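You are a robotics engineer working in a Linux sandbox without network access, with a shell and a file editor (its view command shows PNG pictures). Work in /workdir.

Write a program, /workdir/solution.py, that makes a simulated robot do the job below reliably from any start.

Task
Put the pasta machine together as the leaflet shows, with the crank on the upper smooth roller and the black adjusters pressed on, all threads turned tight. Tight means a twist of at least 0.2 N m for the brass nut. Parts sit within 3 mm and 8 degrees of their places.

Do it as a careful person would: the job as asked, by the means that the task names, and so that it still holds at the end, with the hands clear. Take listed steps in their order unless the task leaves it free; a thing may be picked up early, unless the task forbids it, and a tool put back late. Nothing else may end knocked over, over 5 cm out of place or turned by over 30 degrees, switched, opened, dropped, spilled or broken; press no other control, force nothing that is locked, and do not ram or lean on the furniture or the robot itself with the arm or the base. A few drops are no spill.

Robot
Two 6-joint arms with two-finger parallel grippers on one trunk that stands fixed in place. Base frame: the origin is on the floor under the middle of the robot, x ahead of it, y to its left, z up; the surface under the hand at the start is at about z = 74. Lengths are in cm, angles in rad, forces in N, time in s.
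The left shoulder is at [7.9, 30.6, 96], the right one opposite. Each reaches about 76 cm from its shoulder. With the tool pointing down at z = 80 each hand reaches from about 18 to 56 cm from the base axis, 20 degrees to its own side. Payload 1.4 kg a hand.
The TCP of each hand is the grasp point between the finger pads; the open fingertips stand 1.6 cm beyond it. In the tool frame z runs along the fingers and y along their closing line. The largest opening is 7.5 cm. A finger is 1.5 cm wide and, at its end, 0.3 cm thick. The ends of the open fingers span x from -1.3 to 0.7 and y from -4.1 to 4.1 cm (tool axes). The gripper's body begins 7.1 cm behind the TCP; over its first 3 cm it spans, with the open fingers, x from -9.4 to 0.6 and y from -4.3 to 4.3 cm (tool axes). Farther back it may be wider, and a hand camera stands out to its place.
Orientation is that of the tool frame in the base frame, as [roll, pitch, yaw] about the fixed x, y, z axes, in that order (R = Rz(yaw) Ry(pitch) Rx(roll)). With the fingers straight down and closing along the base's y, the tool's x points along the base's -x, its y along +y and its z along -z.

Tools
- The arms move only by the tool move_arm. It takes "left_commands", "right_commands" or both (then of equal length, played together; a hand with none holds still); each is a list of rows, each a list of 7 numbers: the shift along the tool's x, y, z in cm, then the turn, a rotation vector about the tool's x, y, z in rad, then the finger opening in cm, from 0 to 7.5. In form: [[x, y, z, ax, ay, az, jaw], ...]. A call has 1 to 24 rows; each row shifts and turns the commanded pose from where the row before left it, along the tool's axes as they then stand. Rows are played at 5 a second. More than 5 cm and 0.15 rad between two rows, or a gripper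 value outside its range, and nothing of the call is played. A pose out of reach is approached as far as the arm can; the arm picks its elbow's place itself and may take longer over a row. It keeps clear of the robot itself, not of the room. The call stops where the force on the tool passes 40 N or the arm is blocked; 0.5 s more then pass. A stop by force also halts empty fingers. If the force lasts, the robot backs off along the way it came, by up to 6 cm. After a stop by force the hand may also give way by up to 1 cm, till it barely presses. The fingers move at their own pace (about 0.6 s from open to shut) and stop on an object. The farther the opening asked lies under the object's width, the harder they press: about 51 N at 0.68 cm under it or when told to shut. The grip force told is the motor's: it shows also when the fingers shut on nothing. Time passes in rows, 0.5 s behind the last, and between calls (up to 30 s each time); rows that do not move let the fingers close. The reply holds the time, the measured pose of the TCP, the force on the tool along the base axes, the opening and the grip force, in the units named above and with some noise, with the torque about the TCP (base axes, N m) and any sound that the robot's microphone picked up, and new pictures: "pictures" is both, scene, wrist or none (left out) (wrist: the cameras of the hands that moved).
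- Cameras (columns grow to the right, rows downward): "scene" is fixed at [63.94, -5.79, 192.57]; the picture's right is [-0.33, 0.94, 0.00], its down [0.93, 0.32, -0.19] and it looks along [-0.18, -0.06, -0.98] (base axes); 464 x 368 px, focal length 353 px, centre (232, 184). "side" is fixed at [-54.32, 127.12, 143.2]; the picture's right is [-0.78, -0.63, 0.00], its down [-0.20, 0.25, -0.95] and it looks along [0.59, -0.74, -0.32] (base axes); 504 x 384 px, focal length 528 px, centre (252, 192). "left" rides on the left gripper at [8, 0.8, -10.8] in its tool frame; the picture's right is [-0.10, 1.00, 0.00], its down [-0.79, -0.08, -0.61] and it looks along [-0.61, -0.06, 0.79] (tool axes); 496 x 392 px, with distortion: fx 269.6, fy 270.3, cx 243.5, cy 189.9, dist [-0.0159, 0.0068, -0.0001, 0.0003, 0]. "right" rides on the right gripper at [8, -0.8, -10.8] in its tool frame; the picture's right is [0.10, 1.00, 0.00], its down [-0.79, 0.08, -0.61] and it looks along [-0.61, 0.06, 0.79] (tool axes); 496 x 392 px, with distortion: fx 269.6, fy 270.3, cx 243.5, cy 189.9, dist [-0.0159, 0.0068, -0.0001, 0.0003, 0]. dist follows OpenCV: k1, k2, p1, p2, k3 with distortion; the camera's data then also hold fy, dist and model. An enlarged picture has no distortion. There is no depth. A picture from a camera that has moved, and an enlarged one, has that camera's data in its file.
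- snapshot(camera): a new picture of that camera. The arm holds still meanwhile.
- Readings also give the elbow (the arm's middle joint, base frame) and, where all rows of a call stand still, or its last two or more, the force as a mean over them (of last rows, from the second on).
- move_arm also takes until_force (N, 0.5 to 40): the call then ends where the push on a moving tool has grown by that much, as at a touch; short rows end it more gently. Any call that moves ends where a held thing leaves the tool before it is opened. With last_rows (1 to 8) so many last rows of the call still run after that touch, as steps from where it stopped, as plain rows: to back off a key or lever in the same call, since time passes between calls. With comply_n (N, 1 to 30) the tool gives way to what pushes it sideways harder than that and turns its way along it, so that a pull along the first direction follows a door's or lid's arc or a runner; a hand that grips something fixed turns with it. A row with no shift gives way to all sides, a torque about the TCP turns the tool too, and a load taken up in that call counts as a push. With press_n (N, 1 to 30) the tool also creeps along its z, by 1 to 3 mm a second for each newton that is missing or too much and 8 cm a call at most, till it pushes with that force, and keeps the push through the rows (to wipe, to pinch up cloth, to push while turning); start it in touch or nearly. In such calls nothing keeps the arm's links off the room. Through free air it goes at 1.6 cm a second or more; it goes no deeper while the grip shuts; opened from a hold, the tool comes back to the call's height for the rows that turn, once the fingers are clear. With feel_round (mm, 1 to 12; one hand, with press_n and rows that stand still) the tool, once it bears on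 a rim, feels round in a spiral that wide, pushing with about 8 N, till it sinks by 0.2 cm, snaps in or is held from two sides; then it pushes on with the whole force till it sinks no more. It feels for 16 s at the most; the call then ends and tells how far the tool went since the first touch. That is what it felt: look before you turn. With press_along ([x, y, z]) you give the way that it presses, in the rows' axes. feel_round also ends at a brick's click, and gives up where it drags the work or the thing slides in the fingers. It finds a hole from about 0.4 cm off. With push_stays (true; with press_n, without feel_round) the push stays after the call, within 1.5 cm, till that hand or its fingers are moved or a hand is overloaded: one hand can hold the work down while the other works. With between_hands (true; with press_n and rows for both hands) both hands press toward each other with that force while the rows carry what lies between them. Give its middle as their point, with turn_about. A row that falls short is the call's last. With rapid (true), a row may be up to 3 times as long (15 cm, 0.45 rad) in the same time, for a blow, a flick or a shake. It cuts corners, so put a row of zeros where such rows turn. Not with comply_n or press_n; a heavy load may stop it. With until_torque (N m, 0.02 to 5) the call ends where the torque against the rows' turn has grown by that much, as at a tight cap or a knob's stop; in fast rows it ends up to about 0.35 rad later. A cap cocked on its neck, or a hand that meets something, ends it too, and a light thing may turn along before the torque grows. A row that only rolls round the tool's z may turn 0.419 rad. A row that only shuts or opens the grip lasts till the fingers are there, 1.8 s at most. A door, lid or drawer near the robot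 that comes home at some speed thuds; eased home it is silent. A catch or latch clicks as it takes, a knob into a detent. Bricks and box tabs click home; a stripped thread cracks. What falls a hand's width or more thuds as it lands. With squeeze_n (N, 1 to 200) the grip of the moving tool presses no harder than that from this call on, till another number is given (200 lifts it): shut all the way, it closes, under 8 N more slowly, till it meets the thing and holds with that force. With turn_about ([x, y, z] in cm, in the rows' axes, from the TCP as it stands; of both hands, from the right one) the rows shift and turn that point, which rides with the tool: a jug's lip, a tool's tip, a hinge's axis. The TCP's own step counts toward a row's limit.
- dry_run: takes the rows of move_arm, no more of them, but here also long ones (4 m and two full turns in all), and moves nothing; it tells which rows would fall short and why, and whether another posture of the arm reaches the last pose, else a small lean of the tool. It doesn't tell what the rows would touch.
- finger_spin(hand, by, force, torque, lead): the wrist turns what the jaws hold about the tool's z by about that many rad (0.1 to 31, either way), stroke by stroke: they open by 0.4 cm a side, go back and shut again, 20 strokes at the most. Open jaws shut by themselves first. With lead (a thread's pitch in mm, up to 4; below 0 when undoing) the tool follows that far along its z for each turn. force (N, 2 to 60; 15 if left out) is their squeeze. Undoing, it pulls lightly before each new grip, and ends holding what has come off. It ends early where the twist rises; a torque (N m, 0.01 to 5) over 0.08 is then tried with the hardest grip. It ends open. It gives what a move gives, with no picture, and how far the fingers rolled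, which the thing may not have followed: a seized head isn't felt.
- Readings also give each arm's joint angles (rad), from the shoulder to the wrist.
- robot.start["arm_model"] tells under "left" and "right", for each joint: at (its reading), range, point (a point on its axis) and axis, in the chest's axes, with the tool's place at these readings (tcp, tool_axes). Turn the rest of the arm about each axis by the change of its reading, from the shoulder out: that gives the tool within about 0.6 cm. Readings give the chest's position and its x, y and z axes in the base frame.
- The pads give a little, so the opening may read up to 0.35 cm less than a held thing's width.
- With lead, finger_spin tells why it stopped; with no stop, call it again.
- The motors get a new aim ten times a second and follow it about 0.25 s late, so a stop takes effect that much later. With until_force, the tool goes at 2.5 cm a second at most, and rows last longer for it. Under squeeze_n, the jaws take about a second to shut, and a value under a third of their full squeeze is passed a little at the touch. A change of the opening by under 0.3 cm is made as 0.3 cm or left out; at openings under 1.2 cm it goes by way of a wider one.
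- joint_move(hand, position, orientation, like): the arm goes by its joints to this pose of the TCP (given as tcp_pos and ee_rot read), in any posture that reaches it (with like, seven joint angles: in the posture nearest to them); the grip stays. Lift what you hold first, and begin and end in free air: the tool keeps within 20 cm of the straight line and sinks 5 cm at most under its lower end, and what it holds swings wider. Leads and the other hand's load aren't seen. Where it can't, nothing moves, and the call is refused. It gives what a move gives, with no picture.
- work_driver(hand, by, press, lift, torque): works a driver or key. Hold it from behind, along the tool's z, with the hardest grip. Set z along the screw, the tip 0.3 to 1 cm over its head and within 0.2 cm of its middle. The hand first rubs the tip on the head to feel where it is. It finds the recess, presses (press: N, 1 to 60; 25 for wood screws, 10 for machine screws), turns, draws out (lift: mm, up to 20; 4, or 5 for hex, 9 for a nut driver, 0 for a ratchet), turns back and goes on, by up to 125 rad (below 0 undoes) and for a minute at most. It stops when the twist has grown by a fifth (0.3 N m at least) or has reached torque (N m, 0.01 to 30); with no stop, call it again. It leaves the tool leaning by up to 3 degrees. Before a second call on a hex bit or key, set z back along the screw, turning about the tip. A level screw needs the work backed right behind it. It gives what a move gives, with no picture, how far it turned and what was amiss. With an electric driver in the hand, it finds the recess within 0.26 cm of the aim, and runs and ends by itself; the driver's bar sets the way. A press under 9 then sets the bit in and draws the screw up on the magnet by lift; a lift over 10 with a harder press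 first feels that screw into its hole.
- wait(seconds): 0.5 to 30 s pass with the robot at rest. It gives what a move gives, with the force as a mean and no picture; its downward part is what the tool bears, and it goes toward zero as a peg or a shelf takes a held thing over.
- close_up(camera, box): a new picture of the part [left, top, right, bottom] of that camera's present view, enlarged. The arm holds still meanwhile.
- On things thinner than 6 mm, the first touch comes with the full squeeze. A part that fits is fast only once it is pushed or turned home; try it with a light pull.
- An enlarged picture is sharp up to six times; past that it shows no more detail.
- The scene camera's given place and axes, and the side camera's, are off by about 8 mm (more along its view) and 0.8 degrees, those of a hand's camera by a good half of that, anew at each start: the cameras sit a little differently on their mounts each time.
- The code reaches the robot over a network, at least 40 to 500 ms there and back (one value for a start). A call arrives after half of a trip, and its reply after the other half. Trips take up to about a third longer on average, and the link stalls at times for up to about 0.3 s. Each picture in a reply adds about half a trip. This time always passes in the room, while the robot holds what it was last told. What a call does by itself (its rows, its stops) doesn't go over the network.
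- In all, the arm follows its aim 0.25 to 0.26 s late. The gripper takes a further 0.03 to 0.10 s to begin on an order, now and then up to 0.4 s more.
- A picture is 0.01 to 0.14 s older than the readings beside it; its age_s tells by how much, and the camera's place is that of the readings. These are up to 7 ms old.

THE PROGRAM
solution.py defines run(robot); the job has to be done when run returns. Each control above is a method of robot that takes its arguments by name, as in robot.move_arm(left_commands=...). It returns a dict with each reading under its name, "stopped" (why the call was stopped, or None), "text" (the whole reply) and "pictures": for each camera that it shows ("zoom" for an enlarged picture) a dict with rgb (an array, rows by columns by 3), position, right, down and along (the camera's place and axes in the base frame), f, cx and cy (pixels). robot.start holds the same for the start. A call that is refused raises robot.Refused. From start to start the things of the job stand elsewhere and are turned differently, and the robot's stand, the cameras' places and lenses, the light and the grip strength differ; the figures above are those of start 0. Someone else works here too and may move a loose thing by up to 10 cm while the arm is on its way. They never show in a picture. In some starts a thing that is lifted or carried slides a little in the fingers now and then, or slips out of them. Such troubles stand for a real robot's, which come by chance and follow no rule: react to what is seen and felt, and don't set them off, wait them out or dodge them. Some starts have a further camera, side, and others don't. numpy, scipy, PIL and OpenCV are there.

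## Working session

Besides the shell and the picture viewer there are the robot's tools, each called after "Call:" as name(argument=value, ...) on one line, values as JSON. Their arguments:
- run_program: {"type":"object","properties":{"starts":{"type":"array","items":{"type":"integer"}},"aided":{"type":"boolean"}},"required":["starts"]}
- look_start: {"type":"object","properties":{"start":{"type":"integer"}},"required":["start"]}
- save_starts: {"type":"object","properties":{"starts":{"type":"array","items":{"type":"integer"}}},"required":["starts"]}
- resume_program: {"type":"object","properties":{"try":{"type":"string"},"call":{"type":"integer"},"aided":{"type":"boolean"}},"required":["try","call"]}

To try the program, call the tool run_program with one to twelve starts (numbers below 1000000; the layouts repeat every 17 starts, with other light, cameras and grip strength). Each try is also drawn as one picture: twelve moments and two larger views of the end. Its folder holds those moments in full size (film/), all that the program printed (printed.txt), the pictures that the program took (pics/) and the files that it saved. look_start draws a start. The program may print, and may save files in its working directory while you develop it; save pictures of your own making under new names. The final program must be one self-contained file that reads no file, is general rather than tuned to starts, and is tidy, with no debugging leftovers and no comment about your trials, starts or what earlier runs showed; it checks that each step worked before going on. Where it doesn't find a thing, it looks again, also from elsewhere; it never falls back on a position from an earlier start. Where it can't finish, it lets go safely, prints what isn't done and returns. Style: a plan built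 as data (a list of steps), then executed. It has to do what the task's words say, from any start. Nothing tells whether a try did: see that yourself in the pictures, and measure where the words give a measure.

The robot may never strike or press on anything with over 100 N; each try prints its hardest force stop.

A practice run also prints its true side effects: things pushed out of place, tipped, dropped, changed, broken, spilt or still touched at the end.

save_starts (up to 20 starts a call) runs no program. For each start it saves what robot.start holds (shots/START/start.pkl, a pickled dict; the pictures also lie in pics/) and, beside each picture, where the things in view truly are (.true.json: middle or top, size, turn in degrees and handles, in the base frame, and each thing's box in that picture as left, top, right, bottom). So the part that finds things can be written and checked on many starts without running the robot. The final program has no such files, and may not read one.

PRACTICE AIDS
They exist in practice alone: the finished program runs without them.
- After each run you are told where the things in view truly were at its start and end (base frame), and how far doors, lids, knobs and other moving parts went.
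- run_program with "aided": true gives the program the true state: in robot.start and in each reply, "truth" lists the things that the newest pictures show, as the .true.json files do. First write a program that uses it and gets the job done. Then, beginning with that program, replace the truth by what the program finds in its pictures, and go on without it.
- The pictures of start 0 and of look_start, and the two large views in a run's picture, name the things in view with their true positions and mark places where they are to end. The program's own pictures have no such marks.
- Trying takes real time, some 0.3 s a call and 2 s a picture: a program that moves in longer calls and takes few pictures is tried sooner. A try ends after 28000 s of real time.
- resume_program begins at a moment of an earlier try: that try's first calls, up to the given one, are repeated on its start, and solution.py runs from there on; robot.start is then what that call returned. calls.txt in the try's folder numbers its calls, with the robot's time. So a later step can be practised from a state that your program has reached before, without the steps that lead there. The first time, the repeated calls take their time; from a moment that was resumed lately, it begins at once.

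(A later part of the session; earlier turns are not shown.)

```bash
cd /workdir; cat src/m_seat.py src/m_thread.py src/m_tpress.py
```

```text
# ---------------------------------------------------------------- seating a part in the machine

class Seat:
    """Where a part belongs in the machine's frame, and the straight way in.

    gates are the heights over the seat at which the part can catch (at the first also by ledge lower), rest is the
    height to which it sinks by itself, shy is an offset that keeps it off its neighbours till the last gate,
    push lists the forces that send it home, and rolls are the turns about the way in with which it is put on."""

    def __init__(self, name, kind, T, gates, out=EZ, ledge=0.0, rest=0.0, shy=(0, 0, 0), most_lean=math.pi, push=(), rolls=(0.0,)):
        self.name, self.kind, self.T, self.gates, self.out, self.ledge = name, kind, T, gates, out, ledge
        self.rest, self.shy, self.most_lean, self.push = rest, np.array(shy, float), most_lean, push
        self.entries = [T @ turn(out, roll) for roll in rolls]

    def stations(self, world, thing, holder=None):
        way = world.machine[:3, :3] @ self.out * (self.gates[0] + HOVER)
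        most_lean = self.most_lean + 8 * DEG * bool(holder)
        return [Station(world, thing, world.machine @ T, way, True, most_lean, holder) for T in self.entries]


HOVER = 1.2
PROBES = [math.sqrt(max(0, k - 2)) * np.array([math.cos(2.4 * k), math.sin(2.4 * k)]) for k in range(32)]


def fetch(world, seat):
    """Gets a part for this seat into a hand that can seat it, regripping on the table if need be."""
    for arm in world.arms.values():
        if arm.held:
            look_at_held(world, arm)
            T = handiest(seat.stations(world, arm.held, arm), world.obstacles()) if arm.held.kind is seat.kind else None
            if T is not None:
                return use(world, arm), T
            put_away(world, arm)
    for _ in range(10):
        things, options = sorted(world.loose(seat.kind), key=lambda t: t.score < 0.6), []
        if not things:
            raise Trouble(f"no {seat.kind.name} is in sight")
        for thing in things:
            chain = plan_move(world, thing, seat.stations(world, thing))
            if chain:
                options.append((len(chain), len(options), thing, chain))
                if len(chain) == 1:
                    break
        if not options:
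            make_room(world, things)
            continue
        _, _, thing, chain = min(options)
        start, column, station = chain[0]
        arm, T, grip = start.choice(column)
        if pick(world, use(world, arm), thing, T, grip):
            if station.final:
                return arm, station.choice(column)[1]
            put_down(world, arm, station.choice(column)[1])
    raise Trouble(f"no grip works for the {seat.kind.name}")


class Seating:
    """A held part on its way into a seat."""

    def __init__(self, world, arm, seat, T):
        self.world, self.arm, self.seat, self.thing = world, arm, seat, arm.held
        wanted = inv(world.machine) @ T
        self.T = min((seat.kind.twin_nearest(entry, wanted) for entry in seat.entries), key=lambda entry: gap(entry, wanted)[1])
        self.hold, self.width = arm.hold, arm.width
        self.across = np.array([axis for axis in np.eye(3) if not axis @ seat.out])
        self.target, self.bias = np.zeros(3), np.zeros(3)

    def tool(self, height, aside=(0, 0, 0), twist=0.0):
        """The tool's pose with the part at this height over its seat."""
        T = nudge(self.T, np.concatenate([height * self.seat.out + aside, twist * self.seat.out]))
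        return self.world.machine @ T @ inv(self.arm.grasp)

    @property
    def place(self):
        """The offset of the part's tip from its seat, in the machine's axes."""
        return (inv(self.world.machine) @ self.arm.tool @ self.arm.grasp)[:3, 3] - self.T[:3, 3]

    @property
    def height(self):
        return self.place @ self.seat.out

    @property
    def aside(self):
        return self.place - self.height * self.seat.out

    @property
    def tilt(self):
        return rotvec(inv(self.world.machine) @ self.arm.tool @ self.arm.grasp @ inv(self.T))

    def picture(self):
        """A picture of the part and its seat, already used to place the machine."""
        world, arm = self.world, self.arm
        around = apply(world.machine, self.T[:3, 3] + np.array([(x, y, z) for x in (-4, 4) for y in (-6, 6) for z in (-3, 2)]))
        view = world.close_up(arm, np.vstack([apply(arm.tool @ arm.grasp, arm.held.shape.corners), around]), 1.0)
        if not world.sight_machine(arm, view):
            confirm_machine(world, arm)
            view.T = arm.camera
        return view

    def fit_part(self, view, offset, along, sideways):
        """Fits the part near this offset from its seat, with given doubts along its way in and across it."""
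        world, arm = self.world, self.arm
        T = arm.tool @ arm.grasp
        T = pose(apply(world.machine, self.T[:3, 3] + offset), T[:3, :3])
        cov = spread(np.where(self.seat.out, along, sideways), 1.5, world.machine)
        return world.sight_held(arm, view, [T], cov, T[:3, 3])

    def look_in_touch(self, gate):
        """A part that rests on a gate is at a known height, which leaves no doubt about its distance from the camera."""
        view, ray = self.picture(), self.sight
        slope = ray @ self.seat.out
        offset = self.place + ray * (gate - self.height) * slope / (slope ** 2 + 0.03)
        body = self.fit_part(view, offset, 0.05 + 0.01 * self.seat.kind.shape.radius, 0.2)
        if body.support > 0.45:
            self.arm.hold = inv(view.T) @ body.T
        trace("  in touch", self.place, self.tilt / DEG)

    def move(self, heights, aside, twist=0.0, step=0.6, **options):
        path, start = [], self.arm.tool
        for height in np.atleast_1d(heights):
            path += self.arm.line(self.tool(height, aside, twist), step, start)
            start = self.tool(height, aside, twist)
        done = self.arm.follow(path, **{"free": False, **options})
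        check_hold(self.world, self.arm)
        trace("  move", np.array(heights), aside, "%.1f" % (twist / DEG), "->", self.place, self.tilt / DEG, self.arm.reply[self.arm.hand + "_wrist_force"])
        return done

    def approach(self):
        travel(self.world, self.arm, self.tool(self.seat.gates[0] + HOVER, self.seat.shy), rest=2)
        check_hold(self.world, self.arm)
        look_at_held(self.world, self.arm, freedom=0.5, view=self.picture())
        tools = np.array([self.tool(self.seat.rest), self.tool(self.seat.gates[0])])
        room = clearance(self.world, self.arm, tools, self.arm.width, self.world.obstacles())
        trace("approach room", room, self.arm.kin.margin(tools), self.place, self.tilt / DEG)
        if room.min() < -0.25 or self.arm.kin.margin(tools).min() < -0.01:
            raise Trouble(f"{self.seat.name} has shifted too far in the fingers")
        if np.linalg.norm(self.aside - self.seat.shy) > 0.6 or np.linalg.norm(self.tilt) > 5 * DEG:
            self.move(self.seat.gates[0] + HOVER, self.seat.shy, free=True, rest=2)
            look_at_held(self.world, self.arm, freedom=0.5, view=self.picture())
        self.hold, self.arm.heard = self.arm.hold, ""

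    @property
    def is_beside(self):
        return np.linalg.norm(self.aside) > 0.8

    def foot(self, gate):
        """The lowest height at which the part can catch on a gate."""
        return gate - self.seat.ledge * (gate == self.seat.gates[0])

    def is_past(self, gate):
        floor = max(g for g in (*self.seat.gates, self.seat.rest) if g < gate)
        return self.height < self.foot(gate) - min(0.55 * (gate - floor), 0.7) and not self.is_beside

    @property
    def sight(self):
        """The camera's line of sight to the part, in the machine's axes."""
        return unit(self.T[:3, 3] + self.place - apply(inv(self.world.machine), self.arm.camera[:3, 3]))

    def probe(self, count):
        """A place on a spiral round the believed one, drawn out along the camera's line of sight."""
        sight, spot = self.across @ self.sight, PROBES[count] * (0.075 if self.seat.kind.shape.radius > 3 else 0.06)
        return (spot + 0.6 * sight * (spot @ sight)) @ self.across

    def feel_gate(self, gate):
        """Sets the part down off the middle of a gate, so that its height is known well enough to tell a shallow drop."""
        wanted = 0.65 * unit(np.cross(self.seat.out, self.sight))
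        for _ in range(3):
            self.move(gate + 0.9, wanted - self.bias, free=True, rest=2)
            self.move([gate + 0.3, gate - 1.0], wanted - self.bias, step=0.45)
            self.bias += 0.65 * (self.aside - wanted)
            if np.linalg.norm(self.aside - wanted) < 0.3:
                self.look_in_touch(gate)
                break
        self.move(gate + 1.0, self.aside)
        self.move(gate + 1.0, -self.bias, free=True)

    def tap(self, gate, count):
        """Sets the part down lightly on a gate, each time at another place round the believed one."""
        first = gate == self.seat.gates[0]
        on_rod = not first and self.seat.kind in (FRAME, BAR)
        twist = PROBES[count][0] / 90 if on_rod else PROBES[-count][1] / 300 * (count > 4 and self.seat.ledge > 0)
        if count and first:
            self.bias = np.clip(self.bias + 0.65 * (self.aside - self.target), -1.0, 1.0)
        self.target = self.probe(count)
        aside, depth = self.target - self.bias * first, 1.4 + 0.12 * min(count, 12) * on_rod
        if self.is_beside:
            self.move(self.seat.gates[0] + 1.0, self.aside)
        if count:
            self.move(max(gate + (1.0 if first else 0.75), self.height + 0.5), aside, twist, free=first)
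        self.sink_to(gate + 0.7, self.seat.shy)
        if first or not self.is_beside:
            self.move([gate + 0.3, self.foot(gate) - depth][int(self.height < gate + 0.3):], aside, twist, 0.45)

    def sink_to(self, height, aside):
        """Lowers the part along its guides; where it sticks, it is eased back and pushed from another side."""
        stalls = 0
        while self.height > height + 0.6 and not self.is_beside:
            before = self.height
            if stalls == 6:
                raise Trouble(f"{self.seat.name} jams")
            if stalls:
                self.move([before + 0.5, before - 2.5][stalls == 1:], self.aside / 2 + 2 * self.probe(stalls + 1), step=0.5)
            else:
                self.move(max(height, before - 3.5), aside, step=0.9)
            stalls = stalls + 1 if self.height > before - 0.25 else 0

    def insert(self):
        """Takes the part home, or else back out."""
        try:
            self.feed()
        except Trouble:
            if self.arm.held:
                self.withdraw()
            raise

    def feed(self):
        taps = dict.fromkeys(self.seat.gates, 0)
        if self.seat.gates[0] - self.seat.rest < 0.8:
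            self.feel_gate(self.seat.gates[0])
        while not self.is_past(self.seat.gates[-1]):
            gate = next(gate for gate in taps if not self.is_past(gate))
            if taps[gate] == len(PROBES):
                raise Trouble(f"{self.seat.name} does not go in")
            self.tap(gate, taps[gate])
            if not self.is_past(gate) and (taps[gate] < 3 or taps[gate] % 3 == 0):
                nearest = min((gate, self.foot(gate)), key=lambda height: abs(height - self.height))
                self.look_in_touch(nearest if abs(nearest - self.height) < 0.45 else self.height)
            taps[gate] += 1
        self.sink_to(self.seat.rest + 0.3, self.aside / 2)
        self.arm.load = 0.0
        self.move(self.seat.rest - 1.2, self.aside / 2, step=0.45)
        point, way = self.arm.grasp[:3, 3], -self.world.machine[:3, :3] @ self.seat.out
        self.thing.snapped = press(self.arm, self.tool(self.height - 0.2, self.aside / 2), way, point, self.seat.push)

    def withdraw(self):
        self.arm.relax()
        self.arm.load = self.seat.kind.weight
        self.move(max(self.height, self.seat.gates[0] + 2 * HOVER), self.aside, step=0.9)

    def release(self):
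        self.thing.seat = self.seat.kind.twin_nearest(self.seat.T, self.T)
        self.world.filled[self.seat] = self.thing
        if self.thing not in self.world.things:
            self.world.things.append(self.thing)
        let_go(self.world, self.arm, self.width + RELEASE + 0.1)

    def take_again(self, height):
        """Grips the part anew where it has caught on its way in."""
        world, arm, thing = self.world, self.arm, self.thing
        arm.hold, thing.seat = self.hold, moved(thing.seat, height * self.seat.out)
        travel(world, arm, self.tool(height) @ shift(z=-STAND_OFF), self.width + RELEASE + 0.1, rest=2)
        confirm_machine(world, arm)
        arm.reach(self.tool(height), 0.2, tries=2)
        close_fingers(arm, self.width)
        arm.held, thing.seat = world.filled.pop(self.seat), None
        check_hold(world, arm)
        look_at_held(world, arm, freedom=0.5, view=self.picture())


def measure(world, arm, thing, out=EZ, heights=(0.0,)):
    """How far a hand's camera shows a part out of its seat, and how well the picture bears that out."""
    poses = [world.machine @ moved(thing.seat, height * out) for height in heights]
    view = world.close_up(arm, apply(poses[0], thing.shape.corners), 4.0)
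    rows = world.calibration.hand_rows(arm.hand, arm.kin, arm.q, arm.torque, view.T)
    camera = Unknown(view.T, world.calibration.expect(rows) + spread(0.1, 0.2))
    others = [Body(shape, P) for shape, P in world.built([thing])] + world.riders(arm, camera)
    fit([(view, camera)], others + [Body(thing.shape, poses[0], matched=False)], (16, 12, 8, 5, 3, 2))
    cov = spread(np.where(out, 0.3, 0.04), np.where(out * (thing.kind is CRANK), 5.0, 1.0), world.machine)
    body = None
    for T in poses:
        if body is None or body.support < 0.7:
            other = locate(view, thing.shape, T, cov, T[:3, 3], [(b.shape, b.T) for b in others])
            body = other if body is None or other.support > body.support + 0.05 else body
    offset = (inv(world.machine) @ body.T - thing.seat)[:3, 3]
    trace("measure", thing.kind.name, "support %.2f seen %d" % (body.support, body.seen), offset, world.machine[:3, :3].T @ body.where.offset[3:] / DEG)
    snap("measure", view, others + [body])
    return offset @ out, body.support


def height_in(world, arm, seat, heights, first_look=0):
    """How far the part stands out of its seat, seen from here or else from other sides."""
    thing = world.filled[seat]
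    for looks in range(first_look, first_look + 3):
        if looks:
            look_from_elsewhere(world, arm, apply(world.machine @ thing.seat, thing.shape.centre))
            confirm_machine(world, arm)
        height, support = measure(world, arm, thing, seat.out, heights)
        if support > 0.5:
            thing.proven = height < seat.rest + 0.25
            return height
    world.forget(thing)
    raise Trouble(f"{seat.name} is not in its place")


def install(world, seat):
    """Fetches a part, puts it into its seat and looks whether it is home."""
    heights = (seat.rest, *seat.gates[-2:])
    is_home = lambda height: height < seat.rest + 0.25 or seat.kind in (NUT, ADJUSTER, CRANK)
    if seat in world.filled:
        if not is_home(height_in(world, use(world, nearest_arm(world, seat)), seat, heights, first_look=1)):
            raise Trouble(f"{seat.name} is stuck on its way in")
        return
    arm, T = fetch(world, seat)
    seating = Seating(world, arm, seat, T)
    for attempt in range(3):
        try:
            if not attempt:
                seating.approach()
            seating.insert()
        except Slipped:
            print(f"{seat.name} has left the fingers")
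            if np.linalg.norm(seating.aside) > 3:
                raise
        seating.release()
        height = height_in(world, arm, seat, heights)
        if is_home(height):
            return
        seating.take_again(height)
    seating.withdraw()
    raise Trouble(f"{seat.name} does not go home")


def nearest_arm(world, seat):
    return min(world.arms.values(), key=lambda arm: np.linalg.norm(arm.tool[:3, 3] - apply(world.machine, seat.T[:3, 3])))


ENDS = (("guard", -ROD), ("crank", ROD))
SEATS = ([Seat(f"the side frame at the {end} end", FRAME, shift(x, 0, 1.2), (12.0, 0.62)) for end, x in ENDS]
         + [Seat(f"the {tier} {kind.name}", kind, shift(0, y, z), (11.95 - z,), ledge=0.55)
            for tier, z in (("lower", 5.5), ("upper", 8.1)) for kind, y in ((SMOOTH, 3.5), (RIBBED, -3.5))]
         + [Seat(f"the {side} slide block at the {end} end", BLOCK, shift(x, y, 8.7), (2.1, 1.1))
            for side, y in (("rear", 3.5), ("front", -3.5)) for end, x in ENDS]
         + [Seat(f"the top bar at the {end} end", BAR, shift(x, 0, 10.8), (2.4, 0.6)) for end, x in ENDS]
         + [Seat(f"the brass nut at the {end} end", NUT, shift(x, 0, 11.95), (1.25,), rest=0.67, most_lean=2 * DEG) for end, x in ENDS]
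         + [Seat("the gear guard", GUARD, shift(-11.3, 0, 1.2), (10.8, 0.62), shy=(-0.3, 0, 0))]
         + [Seat(f"the adjuster at the {end} end", ADJUSTER, shift(x, 3.5, 12.0), (1.0,), most_lean=2 * DEG, push=(5, 10, 15, 20, 24))
            for end, x in ENDS]
         + [Seat("the crank", CRANK, shift(9.1, 3.5, 8.1), (2.1,), out=EX, push=(4,), rolls=(QUARTER, -QUARTER))])
# ---------------------------------------------------------------- turning the nuts

PITCH, STROKE = 0.125, 3.3
NUT_GRIP = next(g for g in NUT.grips if g.T[2, 2] < -0.999)


class Screwing:
    """A hand over a nut that sits on its thread; angles count clockwise from above."""

    OPEN, LIGHT, TIGHT = 3.7, 2.1, 0.3

    def __init__(self, world, arm, nut, height):
        self.world, self.arm, self.nut, self.height, self.free = world, arm, nut, height, []
        angles, span = np.arange(0, 4 * math.pi, 0.05), round(STROKE / 0.05) + 1
        margins = arm.kin.margin(np.array([self.tool(angle) for angle in angles]))
        least = [margins[k:k + span].min() for k in range(len(angles) // 2)]
        self.first, self.margin = angles[np.argmax(least)], max(least)
        self.last = self.first + STROKE

    def tool(self, angle):
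        return self.world.machine @ self.nut.seat @ shift(z=self.height) @ turn(EZ, -angle) @ NUT_GRIP.T

    @property
    def angle(self):
        middle = self.first + STROKE / 2
        return middle + wrap(-heading(inv(self.world.machine @ self.nut.seat) @ self.arm.tool @ inv(NUT_GRIP.T)) - middle)

    @property
    def twist(self):
        return self.arm.reply[self.arm.hand + "_moment"][2]

    def swing(self, start, end, **options):
        count = max(2, math.ceil(abs(end - start) / 0.144))
        tools = np.array([self.tool(angle) for angle in np.linspace(start, end, count + 1)[1:]])
        if not self.arm.follow(list(self.arm.kin.solve(tools)[0]), **options):
            raise Trouble("the hand was stopped at a nut")

    def drive(self, start, end):
        self.height = max(0.0, self.height - PITCH * (end - start) / (2 * math.pi))
        self.swing(start, end, free=False, force=(0, 0, -1.5))
        trace("  drive %.2f h %.2f" % (end, self.height), self.twist, "%.3f" % (self.arm.aim - self.arm.read)[5], self.arm.reply[self.arm.hand + "_wrist_force"], self.arm.reply[self.arm.hand + "_finger_force"], self.arm.width,
              self.world.machine[:3, :3].T @ self.arm.miss(self.tool(end)))

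    def regrip(self, angle, opening, look=True):
        """Opens the fingers, turns them back, measures the nut's height and closes them again."""
        arm = self.arm
        if arm.jaw != self.OPEN:
            arm.grip(self.OPEN)
            self.swing(self.angle, angle)
        if look:
            self.world.sight_machine(arm, self.world.close_up(arm, apply(self.world.machine @ self.nut.seat, (0, 0, -2)), 8.0))
            height, support = measure(self.world, arm, self.nut, EZ, [self.height])
            self.height = max(0.0, height) if support > 0.45 else self.height
        if np.linalg.norm(arm.miss(self.tool(angle))) > 0.15:
            arm.reach(self.tool(angle), 0.15, tries=2)
        arm.grip(opening)
        if not 1.6 < arm.width < 2.9:
            raise Trouble("the fingers do not find the nut")

    def run_down(self):
        """Turns the nut with a light grip till it meets the bar; gives the twist that the free nut takes."""
        for count in range(24):
            self.regrip(self.first, self.LIGHT, count % 3 == 0 or self.height < 0.25)
            angles = np.linspace(self.first, self.last, 2 if self.height > 0.17 else 8)
            for start, end in zip(angles, angles[1:]):
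                self.drive(start, end)
                if self.height < 0.1 and self.twist > np.median(self.free or [0.05]) + 0.11:
                    return
                self.free.append(self.twist)
        raise Trouble("a nut does not run down its thread")

    def tighten(self):
        """Runs the nut down and turns it on with the hardest grip; gives the twist that it then takes beyond friction."""
        self.run_down()
        angle, free = self.first + 1.0, np.median(self.free or [0.05])
        self.arm.relax()
        self.regrip(angle, 0.0)
        for _ in range(8):
            self.drive(angle, angle + 0.12)
            angle += 0.12
            if self.twist > free + self.TIGHT:
                break
        trace("tight", self.twist, free)
        return self.twist - free


def tighten(world, seat):
    """Screws a nut that sits on its rod down to the bar and tight."""
    nut = world.filled[seat]
    arms = sorted(world.arms.values(), key=lambda arm: np.linalg.norm(arm.tool[:3, 3] - apply(world.machine, seat.T[:3, 3])) > 10)
    options = [Screwing(world, arm, nut, seat.rest) for arm in arms]
    screwing = options[0] if options[0].margin > 0.1 else max(options, key=lambda option: option.margin)
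    if screwing.margin < 0:
        raise Trouble(f"no hand can turn {seat.name}")
    arm = use(world, screwing.arm)
    travel(world, arm, screwing.tool(screwing.first) @ shift(z=-3.0), Screwing.OPEN, rest=2)
    confirm_machine(world, arm)
    screwing.height = max(0.0, height_in(world, arm, seat, (seat.rest, 0.0, *seat.gates)))
    if gap(arm.tool, screwing.tool(screwing.first))[0] > 5:
        travel(world, arm, screwing.tool(screwing.first) @ shift(z=-3.0), rest=2)
    arm.reach(screwing.tool(screwing.first), 0.15, tries=2)
    twist = screwing.tighten()
    let_go(world, arm, Screwing.OPEN)
    world.calibration.loosen(0.3, 1.5)
    confirm_machine(world, arm)
    if height_in(world, arm, seat, (0.0, seat.rest)) > 0.25 or twist < 0.24:
        raise Trouble(f"{seat.name} is not tight")
# ---------------------------------------------------------------- pressing push fits home

TIP = np.array([0, 0, 1.6])


def press(arm, tool, way, point, forces):
    """Pushes harder step by step at a pose in touch, till something snaps home; tells whether it did."""
    for force in forces:
        if "snap" in arm.heard or not arm.glide(tool, free=False, force=force * way, point=point, rest=2):
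            break
        trace("  press", force, arm.reply[arm.hand + "_wrist_force"], arm.miss(tool, point))
    return "snap" in arm.heard


def pushing_pose(world, arms, point, way):
    """The arm and the tool pose with which shut fingertips push on a point with least give in the joints."""
    square = Rotation.align_vectors([way], [EZ])[0].as_matrix()
    leans = [np.eye(3)] + [rot(rot(EZ * a * DEG) @ EX * lean * DEG) for lean in (14, 28, 42) for a in range(0, 360, 30)]
    tools = np.array([pose(point, square @ lean @ rot(EZ * a * DEG)) @ shift(*-TIP) for lean in leans for a in range(0, 360, 20)])
    solids, options = world.obstacles(), []
    for arm in arms:
        q, margin, _ = arm.kin.solve(tools)
        margin = np.minimum(margin, arm.kin.margin(tools - pose(STAND_OFF * way) + np.eye(4)))
        chosen = np.flatnonzero(margin > 0.08)
        if len(chosen):
            room = np.minimum(*(clearance(world, arm, tools[chosen] - pose(back * way) + np.eye(4), 0.0, solids) for back in (1.2, STAND_OFF)))
            for k in chosen[room > 0.7]:
                give = arm.torque_for(q[k], 20 * way, TIP) / STIFFNESS
                pressed = q[k] + 1.5 * give
                free = min(margin[k], (pressed - arm.kin.limits[:, 0]).min(), (arm.kin.limits[:, 1] - pressed).min(), pressed[2] - 0.5)
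                if free > 0.03:
                    options.append((30 * np.linalg.norm(give) + 0.35 / free + 3 * (1 - tools[k, :3, 2] @ way), k, arm.hand, give))
    if not options:
        raise Trouble("no hand can get behind the part to push it")
    _, k, hand, give = min(options)
    trace("push pose", hand, tools[k][:3, :3].round(2).tolist(), "give", give, "q", world.arms[hand].kin.solve(tools[k])[0][0])
    return world.arms[hand], tools[k]


def push_in(world, seat, depth, forces):
    """Pushes a seated part along its way in with shut fingertips, this far out from its seat; gives the arm."""
    point, way = seat.T[:3, 3] + depth * seat.out, -seat.out
    arm, tool = pushing_pose(world, world.arms.values(), apply(world.machine, point), world.machine[:3, :3] @ way)
    own = inv(world.machine) @ tool
    travel(world, use(world, arm), world.machine @ moved(own, -STAND_OFF * way), 0.0, rest=2)
    confirm_machine(world, arm)
    arm.reach(world.machine @ moved(own, -0.8 * way), 0.15, TIP)
    tool, way, arm.heard = world.machine @ moved(own, 0.2 * way), world.machine[:3, :3] @ way, ""
    arm.glide(tool, 0.4, free=False)
    world.filled[seat].snapped = press(arm, tool, way, TIP, forces)
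    arm.relax()
    arm.glide(moved(arm.tool, -STAND_OFF * way), 1.2, free=False)
    world.calibration.loosen(0.3, 1.0)
    return arm


def press_home(world, seat):
    """Presses an adjuster on till it snaps."""
    if not world.filled[seat].snapped:
        arm = push_in(world, seat, 3.4, (8, 16, 22, 26, 30, 34, 38))
        if height_in(world, arm, seat, (0.0, *seat.gates)) > 0.25 or not world.filled[seat].snapped:
            raise Trouble(f"{seat.name} does not snap home")


def settle_crank(world, seat):
    """Looks whether the crank has stayed home while it swung down, and else pushes it on."""
    arm = nearest_arm(world, seat)
    for _ in range(3):
        height = height_in(world, arm, seat, (0.0, 0.6, 1.2))
        if height < 0.15:
            return
        arm = push_in(world, seat, 3.2 + max(0.0, height - 0.5), (4, 8))
    raise Trouble(f"{seat.name} does not stay on its axle")
```

```bash
cd /workdir; cat src/j_world.py src/g_kinds.py
```

```text
# ---------------------------------------------------------------- what is where

class Thing:
    """A part or rack: loose on the table, in a hand, or seated at a pose in the machine's frame (proven once seen there)."""

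    def __init__(self, sighting):
        self.kind, self.shape = sighting.kind, sighting.kind.shape
        self.T, self.cov, self.score = sighting.T, sighting.cov, sighting.score
        self.seat, self.proven, self.snapped, self.fell = None, False, False, False

    @property
    def centre(self):
        return apply(self.T, self.shape.centre)


STAND = Shape().block((-20, 14.5), (-42, 42), (0, 91)).finish()


class World:
    """The robot's picture of the table, and the looks that keep it true."""

    def __init__(self, robot):
        self.robot = robot
        self.calibration = Calibration(74.0)
        self.arms = {hand: Arm(robot, hand, self.calibration) for hand in HANDS}
        self.arms["left"].partner, self.arms["right"].partner = self.arms["right"], self.arms["left"]
        self.lens = robot.start["pictures"]["scene"]
        self.things, self.fixtures, self.outline = [], [(STAND, np.eye(4))], None
        self.has_machine, self.berth = False, None
        self.filled, self.refuted, self.fallen = {}, [], set()

    @property
    def machine(self):
        return self.calibration.machine

    @property
    def level(self):
        return self.calibration.level

    def loose(self, kind=None):
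        held = [arm.held for arm in self.arms.values()]
        return [t for t in self.things if t.seat is None and t not in held and kind in (None, t.kind)]

    def built(self, but=()):
        seated = [(t.shape, self.machine @ t.seat) for t in self.things if t.seat is not None and t not in but]
        return [(BASE.shape, self.machine)] * self.has_machine + seated

    def placed(self, but=()):
        """Shapes and poses of all that stands on the table."""
        return self.built(but) + [(t.shape, t.T) for t in self.loose() if t not in but]

    def obstacles(self, but=(), more=()):
        return Solids(self.placed(but) + self.fixtures + list(more))

    def inland(self, points):
        """How far points lie inside the table's outline."""
        return np.array([cv2.pointPolygonTest(self.outline, p[:2].tolist(), True) for p in np.reshape(points, (-1, 3))])

    def on_table(self, point):
        return self.inland(point)[0] > -2

    def ground(self, thing):
        """The height on which a part stands: the table's, or that of the base plate or a rack if it has fallen there."""
        column = [(*thing.centre[:2], self.level + rise) for rise in np.arange(0.05, 1.3, 0.1)]
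        under = Solids(self.built()[:1] + [(t.shape, t.T) for t in self.loose() if not t.kind.grips])
        return self.level + 0.1 * (under.distance(np.array(column)) < 0).sum() * (thing.fell and thing.shape.radius < 3)

    def unfound(self):
        """The kinds of parts of which too few have been seen for sure."""
        is_sure = lambda t: t.score > 0.6 or t not in self.loose()
        return [kind for kind, count in KIT.items() if kind.grips and sum(t.kind is kind and is_sure(t) for t in self.things) < count]

    def reserved(self):
        """Patches of the table that stay free for the machine and for the hands at its ends."""
        patch = np.array([(x, y, 0) for x in (-16, 21) for y in (-9, 9)])
        place = apply(self.machine if self.berth is None else self.berth, patch)
        return [np.vstack([apply(self.machine, patch), place, place + (12, 0, 0)])]

    def forget(self, thing):
        """Strikes out a thing that is not where it was believed to be."""
        self.things.remove(thing)
        self.filled = {seat: part for seat, part in self.filled.items() if part is not thing}

    # -- pictures

    def expected_view(self, arm=None):
        """A camera's present view, without taking a picture."""
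        if arm is None:
            return View(self.lens, self.calibration.scene(camera_pose(self.lens)))
        return View(dict(arm.lens, dist=0), arm.camera)

    def sees_machine(self, arm, tool, held, T, opening):
        """Whether the hand's camera would make out the machine past the fingers and a held shape at T."""
        view = self.expected_view(arm)
        view.T = tool @ arm.mount
        blockers = Solids(self.built() + [(held, T), (hand_shape(opening), tool)])
        return sum(len(view.visible(shape, P, blockers, 250)) for shape, P in self.built() if shape in LANDMARKS) > 150

    def shows_machine(self, arm, tools):
        """For each tool pose, whether the hand's camera has a good part of the base, a frame or a bar in its picture."""
        view, cameras, shares = self.expected_view(arm), tools @ arm.mount, [np.zeros(len(tools))]
        for shape, T in self.built():
            if shape in LANDMARKS:
                local = (apply(T, shape.spots) - cameras[:, None, :3, 3]) @ cameras[:, :3, :3]
                shares.append((np.abs(local[..., :2]) * view.f < local[..., 2:] * view.size / 2).all(2).mean(1))
        return np.max(shares, 0) > 0.45

    def close_up(self, arm, points, border=0.0):
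        """An enlarged picture, by a hand's camera or else the scene's, that shows these points."""
        whole = self.expected_view(arm)
        points = np.reshape(points, (-1, 3))
        pixels, pad = whole.project(points), border * whole.scale(points.mean(0))
        low, high = np.clip(pixels.min(0) - pad, 0, whole.size), np.clip(pixels.max(0) + pad, 0, whole.size)
        half = whole.size / 2 * np.clip(((high - low) / whole.size).max(), 1 / 6, 1)
        middle = np.clip((low + high) / 2, half, whole.size - half)
        box = np.round(np.concatenate([middle - half, middle + half])).astype(int).tolist()
        reply = self.robot.close_up(camera=arm.hand if arm else "scene", box=box)
        if arm and arm.hand + "_tcp_pos" in reply:
            arm.note(reply)
        return View(reply["pictures"]["zoom"], self.expected_view(arm).T)

    def arm_mask(self, view, poses):
        mask = np.zeros(view.size[::-1], np.uint8)
        for arm, T in poses:
            centres, radii = arm.balls(T, arm.width)
            for centre, radius in zip(centres[0], radii):
                if (centre - view.T[:3, 3]) @ view.T[:3, 2] > 3:
                    cv2.circle(mask, view.project(centre).astype(int).tolist(), int((radius + 1.2) * view.scale(centre)), 1, -1)
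        return mask > 0

    def work_area(self, view, far=82):
        mask = np.zeros(view.size[::-1], np.uint8)
        corners = [(x, y, self.level) for x, y in ((16, -62), (far, -62), (far, 62), (16, 62))]
        return cv2.fillConvexPoly(mask, view.project(corners).astype(np.int32), 1) > 0

    def overview(self):
        """The work area from the scene camera, put together from enlarged tiles."""
        whole = self.robot.snapshot(camera="scene")["pictures"]["scene"]
        view = self.expected_view()
        tile = (view.size * min(1.0, view.scale(np.array([50, 0, self.level])) / 11)).astype(int)
        y, x = np.nonzero(self.work_area(view))
        cover = lambda v, n, limit: np.linspace(v.min(), max(v.min(), v.max() - n), math.ceil((np.ptp(v) + 1) / (n - 2))).clip(0, limit - n).astype(int)
        tiles = [self.robot.close_up(camera="scene", box=[int(v) for v in (left, top, left + tile[0], top + tile[1])])["pictures"]["zoom"]
                 for top in cover(y, tile[1], view.size[1]) for left in cover(x[(y >= top) & (y < top + tile[1])], tile[0], view.size[0])]
        return add_paints(View(stitch(whole, tiles), view.T), self.level)

    def table_top(self, view):
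        """Marks the pixels of the table that neither the arms nor the leaflet cover; notes the table's outline and the leaflet."""
        scale = view.scale(np.array([50, 0, self.level])) / 4
        small = lambda image: cv2.resize(image.astype(np.uint8), None, fx=0.25, fy=0.25, interpolation=cv2.INTER_AREA)
        disc = lambda cm: cv2.getStructuringElement(cv2.MORPH_ELLIPSE, (2 * round(cm * scale / 2) + 1,) * 2)
        hull = lambda mask: cv2.convexHull(np.argwhere(mask)[:, ::-1] * 4 + 2)
        filled = lambda corners: cv2.fillConvexPoly(np.zeros(view.size[::-1], np.uint8), corners, 1)
        arms = self.arm_mask(view, [(arm, arm.tool) for arm in self.arms.values()])
        labels, _ = ndimage.label(cv2.erode(small(view.paints[TABLE]), disc(1)) > 200)
        sizes = np.bincount(labels.ravel())[1:]
        corners = hull(np.isin(labels, 1 + np.flatnonzero(sizes > 0.01 * sizes.max())))
        top, around = (cv2.dilate(filled(corners), np.ones((int(cm * 8 * scale),) * 2)) > 0 for cm in (0.4, 1.75))
        paper = cv2.morphologyEx(small(view.paints[STEEL] * (around & ~arms)), cv2.MORPH_OPEN, disc(0.5)) > 128
        paper = ndimage.binary_fill_holes(cv2.morphologyEx(paper.astype(np.uint8), cv2.MORPH_CLOSE, disc(1)))
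        labels, count = ndimage.label(cv2.morphologyEx(paper.astype(np.uint8), cv2.MORPH_OPEN, disc(5)))
        beyond = ~small(self.work_area(view, 78)).astype(bool) | (ndimage.binary_erosion(np.ones_like(paper), iterations=3) == 0)
        sheet = np.isin(labels, [k for k in range(1, count + 1) if beyond[labels == k].any()])
        if self.outline is None:
            self.outline = view.on_level(corners[:, 0], self.level)[:, :2].astype(np.float32)
        if sheet.any():
            top &= cv2.dilate(filled(hull(sheet)), np.ones((int(4 * scale),) * 2)) == 0
            self.fixtures[1:] = [leaflet_at(view.on_level(hull(sheet)[:, 0], self.level))]
        return top & ~arms & self.work_area(view)

    def survey(self):
        """Looks over the whole table for the machine and for all loose things."""
        view = self.overview()
        record_view(view)
        allowed = self.table_top(view)
        if not (self.has_machine and self.sight_machine(None, view)):
            self.find_machine(view, allowed)
        known, others = self.loose(), self.built()
        self.things = [t for t in self.things if t not in known]
        others += [(arm.held.shape, arm.tool @ arm.grasp) for arm in self.arms.values() if arm.held]
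        erase(view, others)
        for kind, count in KIT.items():
            count -= sum(t.kind is kind for t in self.things)
            things = self.look_for(view, kind, count, others, allowed) if count else []
            for thing in [t for t in known if t.kind is kind]:
                anew = next((t for t in things if np.linalg.norm(t.centre - thing.centre) < 2), None)
                if anew is None:
                    thing.score = min(thing.score, 0.45 if view.marks(allowed, thing.centre) else 0.61)
                    things.append(thing)
                elif thing.score > 0.6 and not thing.fell:
                    anew.fell = False
                    if kind.rest_of(anew.T) is not kind.rest_of(thing.T) and np.linalg.norm(anew.centre - thing.centre) < 0.8:
                        things[things.index(anew)] = thing
            things = sorted(things, key=lambda t: -t.score)[:count]
            trace("survey", kind.name, [(t.centre.round(1).tolist(), round(heading(t.T) / DEG), round(t.score, 2)) for t in things])
            self.things += things
            others += [(t.shape, t.T) for t in things]
            erase(view, [(t.shape, t.T) for t in things if t.score > 0.6])

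    def look_for(self, view, kind, count, others, allowed):
        """Things of a kind in a picture: first as they usually lie, then in every way that they can."""
        found = []
        for every_rest in (False, True)[:len(kind.rests)]:
            if sum(s.score > 0.6 for s in found) < count or kind in self.fallen:
                more = search(view, kind, self.level, others, count + 1, allowed, self.on_table, every_rest)
                found = sorted(found + more, key=lambda s: -s.score)
        things = []
        for sighting in found:
            near = lambda centre: np.linalg.norm(sighting.centre - centre) < 1.5
            if not any(near(t.centre) for t in things) and (sighting.score > 0.7 or not any(near(c) for k, c in self.refuted if k is kind)):
                things.append(Thing(sighting))
                things[-1].cov = sighting.cov + kind.rest_of(sighting.T).spread(sighting.T, 0.35, 1.0)
                things[-1].fell = kind in self.fallen
        return things

    def find_machine(self, view, allowed):
        found = search(view, BASE, self.level, [], 1, allowed, self.on_table)
        if not found:
            raise Trouble("the machine's base is not in sight")
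        self.calibration.machine = pose((*found[0].T[:2, 3], self.level), rot(EZ * heading(found[0].T)))
        self.calibration.loosen(3, 6)
        self.has_machine = True
        self.sight_machine(None, view)

    def riders(self, arm, camera):
        """The hand and what it holds, as bodies that ride with its camera."""
        bodies = [Body(hand_shape(arm.width), inv(arm.mount), camera, matched=False)]
        return bodies + ([Body(arm.held.shape, arm.hold, camera, matched=False)] if arm.held else [])

    def fit_machine(self, arm, view, calibration):
        """Fits the machine into a picture and corrects a calibration by it; gives the support, or 0 if it is not seen well."""
        view.T = self.expected_view(arm).T
        rows = calibration.hand_rows(arm.hand, arm.kin, arm.q, arm.torque, view.T) if arm else calibration.scene_rows(view.T)
        camera = Unknown(view.T, calibration.expect(rows))
        doubtful = [t for t in self.things if t.seat is not None and not t.proven]
        marks = [Body(shape, T, matched=shape in LANDMARKS) for shape, T in self.built(doubtful)]
        hiding = [Body(t.shape, t.T, matched=False) for t in self.loose() if t.shape.radius > 6]
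        hiding += [Body(t.shape, self.machine @ t.seat, matched=False) for t in doubtful] + (self.riders(arm, camera) if arm else [])
        support, seen = align(view, camera, marks, hiding)
        strain = camera.strain
        trace("sight", arm and arm.hand, "support %.2f seen %d strain %.1f" % (support, seen, strain), camera.offset[:3], camera.offset[3:] / DEG)
        record("sight", arm and (arm.hand, arm.read, arm.torque), inv(self.machine) @ camera.T, camera.cov, support)
        snap("machine", view, marks + hiding)
        calibration.absorb(rows, camera)
        return support * (seen > 80 and support > (0.48 if strain < 12 else 0.6) and strain < 80), seen

    def sight_machine(self, arm, view):
        """Corrects the calibration by a picture of the machine, more freely if that fits far better; tells whether it was seen."""
        if arm:
            self.calibration.move_on(arm.hand, arm.q)
        better = copy.deepcopy(self.calibration)
        support, seen = self.fit_machine(arm, view, better)
        if support < 0.76:
            freer = copy.deepcopy(self.calibration)
            if arm:
                freer.unsettle(arm.hand)
            else:
                freer.loosen(2.5, 7)
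            other, _ = self.fit_machine(arm, view, freer)
            if other > support + 0.04 + 12 / max(seen, 1) * bool(support):
                better, support = freer, other
        if support:
            before = self.expected_view().T
            self.calibration.adopt(better)
            for thing in self.loose() if arm else ():
                thing.T = self.expected_view().T @ inv(before) @ thing.T
        view.T = self.expected_view(arm).T
        return bool(support)

    def sight_thing(self, arm, thing):
        """Fits a loose thing afresh into a hand's picture; tells whether it is still about where it was."""
        kind, shape = thing.kind, thing.shape
        level = self.ground(thing)
        thing.T = moved(thing.T, EZ * max(0.0, level - apply(thing.T, shape.corners)[:, 2].min()) * (level > self.level))
        view = add_paints(self.close_up(arm, apply(thing.T, shape.corners), 3.0), self.level, white=0.1)
        others = self.placed([thing]) + [(hand_shape(arm.width), arm.tool)]
        cov = thing.cov + spread((0.35, 0.35, 0.2), (0.4, 0.4, 3.0))
        sunk = lambda s: max(0.0, level - 0.3 - apply(s.T, shape.corners)[:, 2].min())
        rating = lambda s: s.score * (0.6 + 0.4 * s.paint) - 0.2 * sunk(s)
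        best, rivals = judge(view, kind, thing.T, cov, others, True), []
        if kind.rest_of(thing.T).turns > 4:
            rivals.append(judge(view, kind, reversed_pose(best.T, best.centre), cov, others, True))
        if best.score < kind.sure or thing.fell:
            for rest in enumerate(kind.rests):
                rivals += [judge(view, kind, T, rest[1].spread(T, 1.0, 6.0) + spread(0.2, 0.4), others, True)
                           for _, _, T in sweep(view, kind, [rest], thing.centre, level, 2.5)[:2 + (len(kind.rests) == 1)]]
        trace("rivals", [(round(rating(s), 2), round(s.paint, 2), round(sunk(s), 2), kind.rests.index(kind.rest_of(s.T))) for s in [best] + rivals])
        rival = max(rivals, key=rating, default=best)
        best = rival if rating(rival) > rating(best) + (0.02 if thing.fell else 0.1) else best
        if sunk(best):
            ray = best.centre - view.T[:3, 3]
            best = judge(view, kind, moved(best.T, ray / ray[2] * (sunk(best) + 0.3)), spread((0.4, 0.4, 0.08), (0.4, 0.4, 3.0)), others, True)
        trace("thing", kind.name, "score %.2f" % best.score, best.centre - thing.centre, "turn %.1f" % (gap(kind.twin_nearest(best.T, thing.T), thing.T)[1] / DEG), best.centre)
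        snap(kind.name, view, [Body(shape, best.T)] + [Body(s, T, matched=False) for s, T in others])
        if best.score > kind.sure - 0.15:
            thing.T, thing.cov = best.T, best.cov
        return best.score > kind.sure - 0.15

    def sight_held(self, arm, view, poses, cov, pivot):
        """Fits the held thing into its hand's picture, starting from likely poses; gives the best fit."""
        shape = arm.held.shape
        part = view.crop(apply(poses[0], shape.centre), 1.6 * shape.radius + 1.5, 45.0)
        others = [(hand_shape(arm.width), arm.tool)] + self.built()
        best = max((locate(part, shape, T, cov, pivot, others) for T in poses), key=lambda body: body.support)
        trace("held", arm.held.kind.name, "support %.2f seen %d" % (best.support, best.seen), arm.tool[:3, :3].T @ best.where.offset[:3], arm.tool[:3, :3].T @ best.where.offset[3:] / DEG, "width", arm.width)
        snap("held", part, [best] + [Body(s, T, matched=False) for s, T in others])
        return best


LANDMARKS = (BASE.shape, FRAME.shape, BAR.shape)


def leaflet_at(outline):
    """The leaflet as a board that leans back from the near edge of its outline on the table's plane."""
    sides = [(a, b) for a, b in zip(outline, np.roll(outline, -1, 0)) if abs(b[1] - a[1]) > 2 * abs(b[0] - a[0])]
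    weigh = lambda side: abs(side[1][1] - side[0][1]) * (max(side[0][0], side[1][0]) < outline[:, 0].min() + 10)
    a, b = sorted(max(sides, key=weigh), key=lambda p: p[1]) if sides else (outline[0], outline[0] + EY)
    T = pose(a, rot(EZ * math.atan2(a[0] - b[0], b[1] - a[1])))
    local = apply(inv(T), outline)
    near = local[local[:, 0] < 2.5]
    board = Shape().block((0, 6), (near[:, 1].min() - 1, near[:, 1].max() + 1), (-3, 32)).finish()
    return board, T @ shift(local[:, 0].min() - 0.3) @ turn(EY, 20 * DEG)
# ---------------------------------------------------------------- kinds of things: how they rest and how they are gripped

class Rest:
    """One way of lying on the table, and how far a thing may depart from it when it lies on a rack.

    fee is the price of putting a thing down like this."""

    def __init__(self, shape, R=np.eye(4), turns=2 * math.pi, lift=0.0, slack=0.08, tilt=(0.4, 0.4), fee=0.0):
        self.down = shift(z=-apply(R, shape.corners)[:, 2].min()) @ R
        self.T, self.turns, self.slack, self.tilt, self.fee = moved(self.down, (0, 0, lift)), turns, slack, tilt, fee

    def spread(self, T, sideways, yaw=10.0):
        return spread((sideways, sideways, self.slack), (*self.tilt, yaw), T @ inv(self.T))


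class Grip:
    """A tool pose in a part's frame. A poor grip serves only to bring the part to a handier place."""

    def __init__(self, T, width, cost, poor, settled):
        self.T, self.width, self.cost, self.poor, self.settled = T, width, cost, poor, settled
        self.slack = 0.8 if poor else 1.3


def grips(point, closing, width, pitches, backs, approach=-EZ, cost=0.0, poor=False, skews=(0,)):
    """Grips that close on a point: tipped about the closing line, held back along the fingers, skewed about the approach."""
    found = []
    for across, pitch, back, askew in itertools.product((closing, -closing), pitches, backs, skews):
        square = pose(point, np.array([np.cross(across, approach), across, approach]).T)
        reach = turn(EY, -pitch * DEG) @ shift(z=-back)
        price = cost + 3 * poor + 2 * (back - backs[0]) + abs(askew) / 10
        found.append(Grip(square @ turn(EZ, askew * DEG) @ reach, width, price, poor, square @ reach))
    return found


class Kind:
    def __init__(self, name, shape, girth, rests, grips=(), axis=EZ, order=1, weight=0.2, sure=0.65):
        self.name, self.shape, self.girth, self.grips, self.weight, self.sure = name, shape, girth, grips, weight, sure
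        self.rests = [Rest(shape, **rest) for rest in rests]
        self.twins = np.array([turn(axis, k * 2 * math.pi / order) for k in range(order)])

    def rest_of(self, T):
        return max(self.rests, key=lambda rest: (rest.T @ self.twins)[:, 2, :3].dot(T[2, :3]).max())

    def twin_nearest(self, T, reference):
        """Of the poses in which the thing looks the same, the one most like the reference."""
        poses = T @ self.twins
        return poses[np.einsum("nij,ij->n", poses[:, :3, :3], reference[:3, :3]).argmax()]


HALF, QUARTER, ROUND = math.pi, math.pi / 2, 72
SKEWS = (-32, -22, -11, 0, 11, 22, 32)
TIPS = (-56, -50, -42, -33, -22, -11, 0, 11, 22, 33, 42, 50, 56)
RIGHTING = [sign * a for a in (38, 45, 52, 70, 90, 110, 128, 135, 142, 160, 180) for sign in (1, -1)]
UPSIDE_DOWN = turn(EY, HALF)

ROD = 8.3
BASE = Kind("base", base_shape(), 3.0, [{}], [g for x in (-ROD, ROD) for a in range(0, 180, 15)
                                             for g in grips((x, 0, 5.8), rot(EZ * a * DEG) @ EX, 2.0, (42, 50), (0.3,))])
FRAME = Kind("side frame", frame_shape(), 1.0,
             [dict(turns=HALF, lift=0.7, slack=0.3, tilt=(0.7, 1.5), fee=20.0), dict(R=turn(EY, QUARTER), tilt=(3, 3), slack=0.3, fee=12.0)],
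             grips((0, 0, 7.8), EX, 1.4, TIPS, (0.0, 0.8)) + grips((0, 0, 6.5), EY, 5.7, RIGHTING[:10], (1.1, 1.45), poor=True), order=2, weight=3.9)
RIBBED, SMOOTH = (Kind(name + " roller", roller_shape(name == "ribbed"), 1.0, [dict(lift=0.8, slack=0.7, tilt=(0.1, 2))],
                       grips((0, 0, 0), EY, 2.6, TIPS[2:-2], (0.4, 0.8))
                       + [g for x in (-6, -3, 0, 3, 6) for g in grips((x, 0, 0), EY, 2.6, (-42, -20, 0, 20, 42), (0.7, 1.3), cost=abs(x) / 2, poor=True)],
                       EX, ROUND, weight, sure=0.55) for name, weight in (("ribbed", 3.0), ("smooth", 4.2)))
BLOCK = Kind("slide block", block_shape(), 0.6,
             [dict(turns=HALF), dict(R=turn(EX, QUARTER), tilt=(6, 0.4), fee=8.0), dict(R=turn(EY, QUARTER), tilt=(0.4, 6), fee=12.0),
              dict(R=UPSIDE_DOWN, turns=HALF, fee=12.0)],
             grips((0, 0, 1.6), EX, 2.4, TIPS, (0.8, 1.15))
             + [g for closing, width in ((EX, 2.4), (EY, 1.9))
                for g in grips((0, 0, 1.6), closing, width, (0, 22, 42, 50, 54, 57), (1.0, 1.3, 1.7), poor=True, skews=SKEWS)
                + grips((0, 0, 1.25), closing, width, RIGHTING, (1.0, 1.45), poor=True)], order=2, weight=0.05)
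BAR = Kind("top bar", bar_shape(), 0.6,
           [dict(lift=0.6, slack=0.7, tilt=(8, 3)), dict(R=turn(EY, QUARTER), fee=12.0), dict(R=turn(EY, -QUARTER), fee=12.0),
            dict(R=UPSIDE_DOWN @ turn(EX, 5.7 * DEG), tilt=(1, 3), fee=12.0), dict(R=turn(EX, QUARTER), fee=30.0)],
           grips((0, 0, 0.7), EX, 1.6, TIPS, (0.9, 1.2)) + grips((0, -2, 0.7), EX, 1.6, TIPS, (0.9, 1.2), cost=1)
           + grips((0, 1.6, 0.7), EX, 1.6, TIPS, (0.9, 1.2), cost=1)
           + [g for a in range(-45, 46, 15) for g in grips((0, 3.5, 1.8), rot(EZ * a * DEG) @ EY, 0.6, TIPS, (1.2,), cost=abs(a) / 20, poor=True)]
           + grips((0, 3.5, 1.7), EY, 0.6, RIGHTING[:6], (1.4,), poor=True) + grips((0, 2, 0.6), EX, 1.6, RIGHTING, (1.0, 1.4), poor=True)
           + [g for side in (1, -1) for g in grips((0, 0, 0.6), EZ, 1.2, TIPS[2:-2], (1.1,), approach=side * EX, poor=True)],
           weight=1.0)
NUT = Kind("brass nut", nut_shape(), 0.7, [dict(turns=0), dict(R=turn(EY, QUARTER), fee=8.0), dict(R=UPSIDE_DOWN, turns=0, fee=12.0)],
           grips((0, 0, 1.35), EX, 2.44, TIPS, (0.8, 1.15)) + grips((0, 0, 1.2), EX, 2.44, RIGHTING, (1.0, 1.45), poor=True), order=ROUND)
GUARD = Kind("gear guard", guard_shape(), 1.2, [{}] + [dict(R=turn(axis, side * QUARTER), fee=12.0) for axis in (EY, EX) for side in (1, -1)],
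             grips((-0.85, 0, 10.0), EX, 0.94, TIPS, (0.9, 1.2)) + grips((-0.85, 0, 10.0), EY, 5.0, TIPS, (0.9, 1.2), cost=0.5)
             + grips((-0.85, 0, 9.9), EY, 5.0, RIGHTING[:10], (1.45,), poor=True)
             + grips((-0.85, 0, 10.0), EX, 0.94, RIGHTING[6:10], (0.9,), poor=True), weight=1.0)
ADJUSTER = Kind("adjuster", adjuster_shape(), 0.6, [dict(R=turn(EY, QUARTER), tilt=(0.4, 6)), dict(turns=0), dict(R=UPSIDE_DOWN, turns=0, fee=12.0)],
                grips((0, 0, 2.7), EX, 2.3, (0, *range(-135, -29, 15), *range(30, 136, 15)), (0.3, 0.8, 1.1))
                + grips((0, 0, 2.5), EX, 2.3, RIGHTING[12:], (1.0, 1.4), poor=True), order=ROUND, weight=0.1)
CRANK = Kind("crank", crank_shape(), 0.7, [dict(R=turn(EX, side * QUARTER)) for side in (1, -1)],
             [g for side in (1, -1) for g in grips((5.6, 0, -5.5), EZ, 2.0, TIPS[2:-2], (0.8, 1.0), approach=-side * EY)], weight=0.8, sure=0.6)
ROLLER_RACK = Kind("roller rack", roller_rack_shape(), 2.5, [dict(turns=HALF)])
FRAME_RACK = Kind("frame rack", frame_rack_shape(), 1.0, [dict(turns=HALF)])
BAR_RACK = Kind("bar rack", bar_rack_shape(), 0.5, [dict(turns=HALF)])
KIT = {GUARD: 1, FRAME: 2, RIBBED: 2, SMOOTH: 2, BAR: 2, CRANK: 1, BLOCK: 4, NUT: 2, ADJUSTER: 2, ROLLER_RACK: 1, FRAME_RACK: 1, BAR_RACK: 1}
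```

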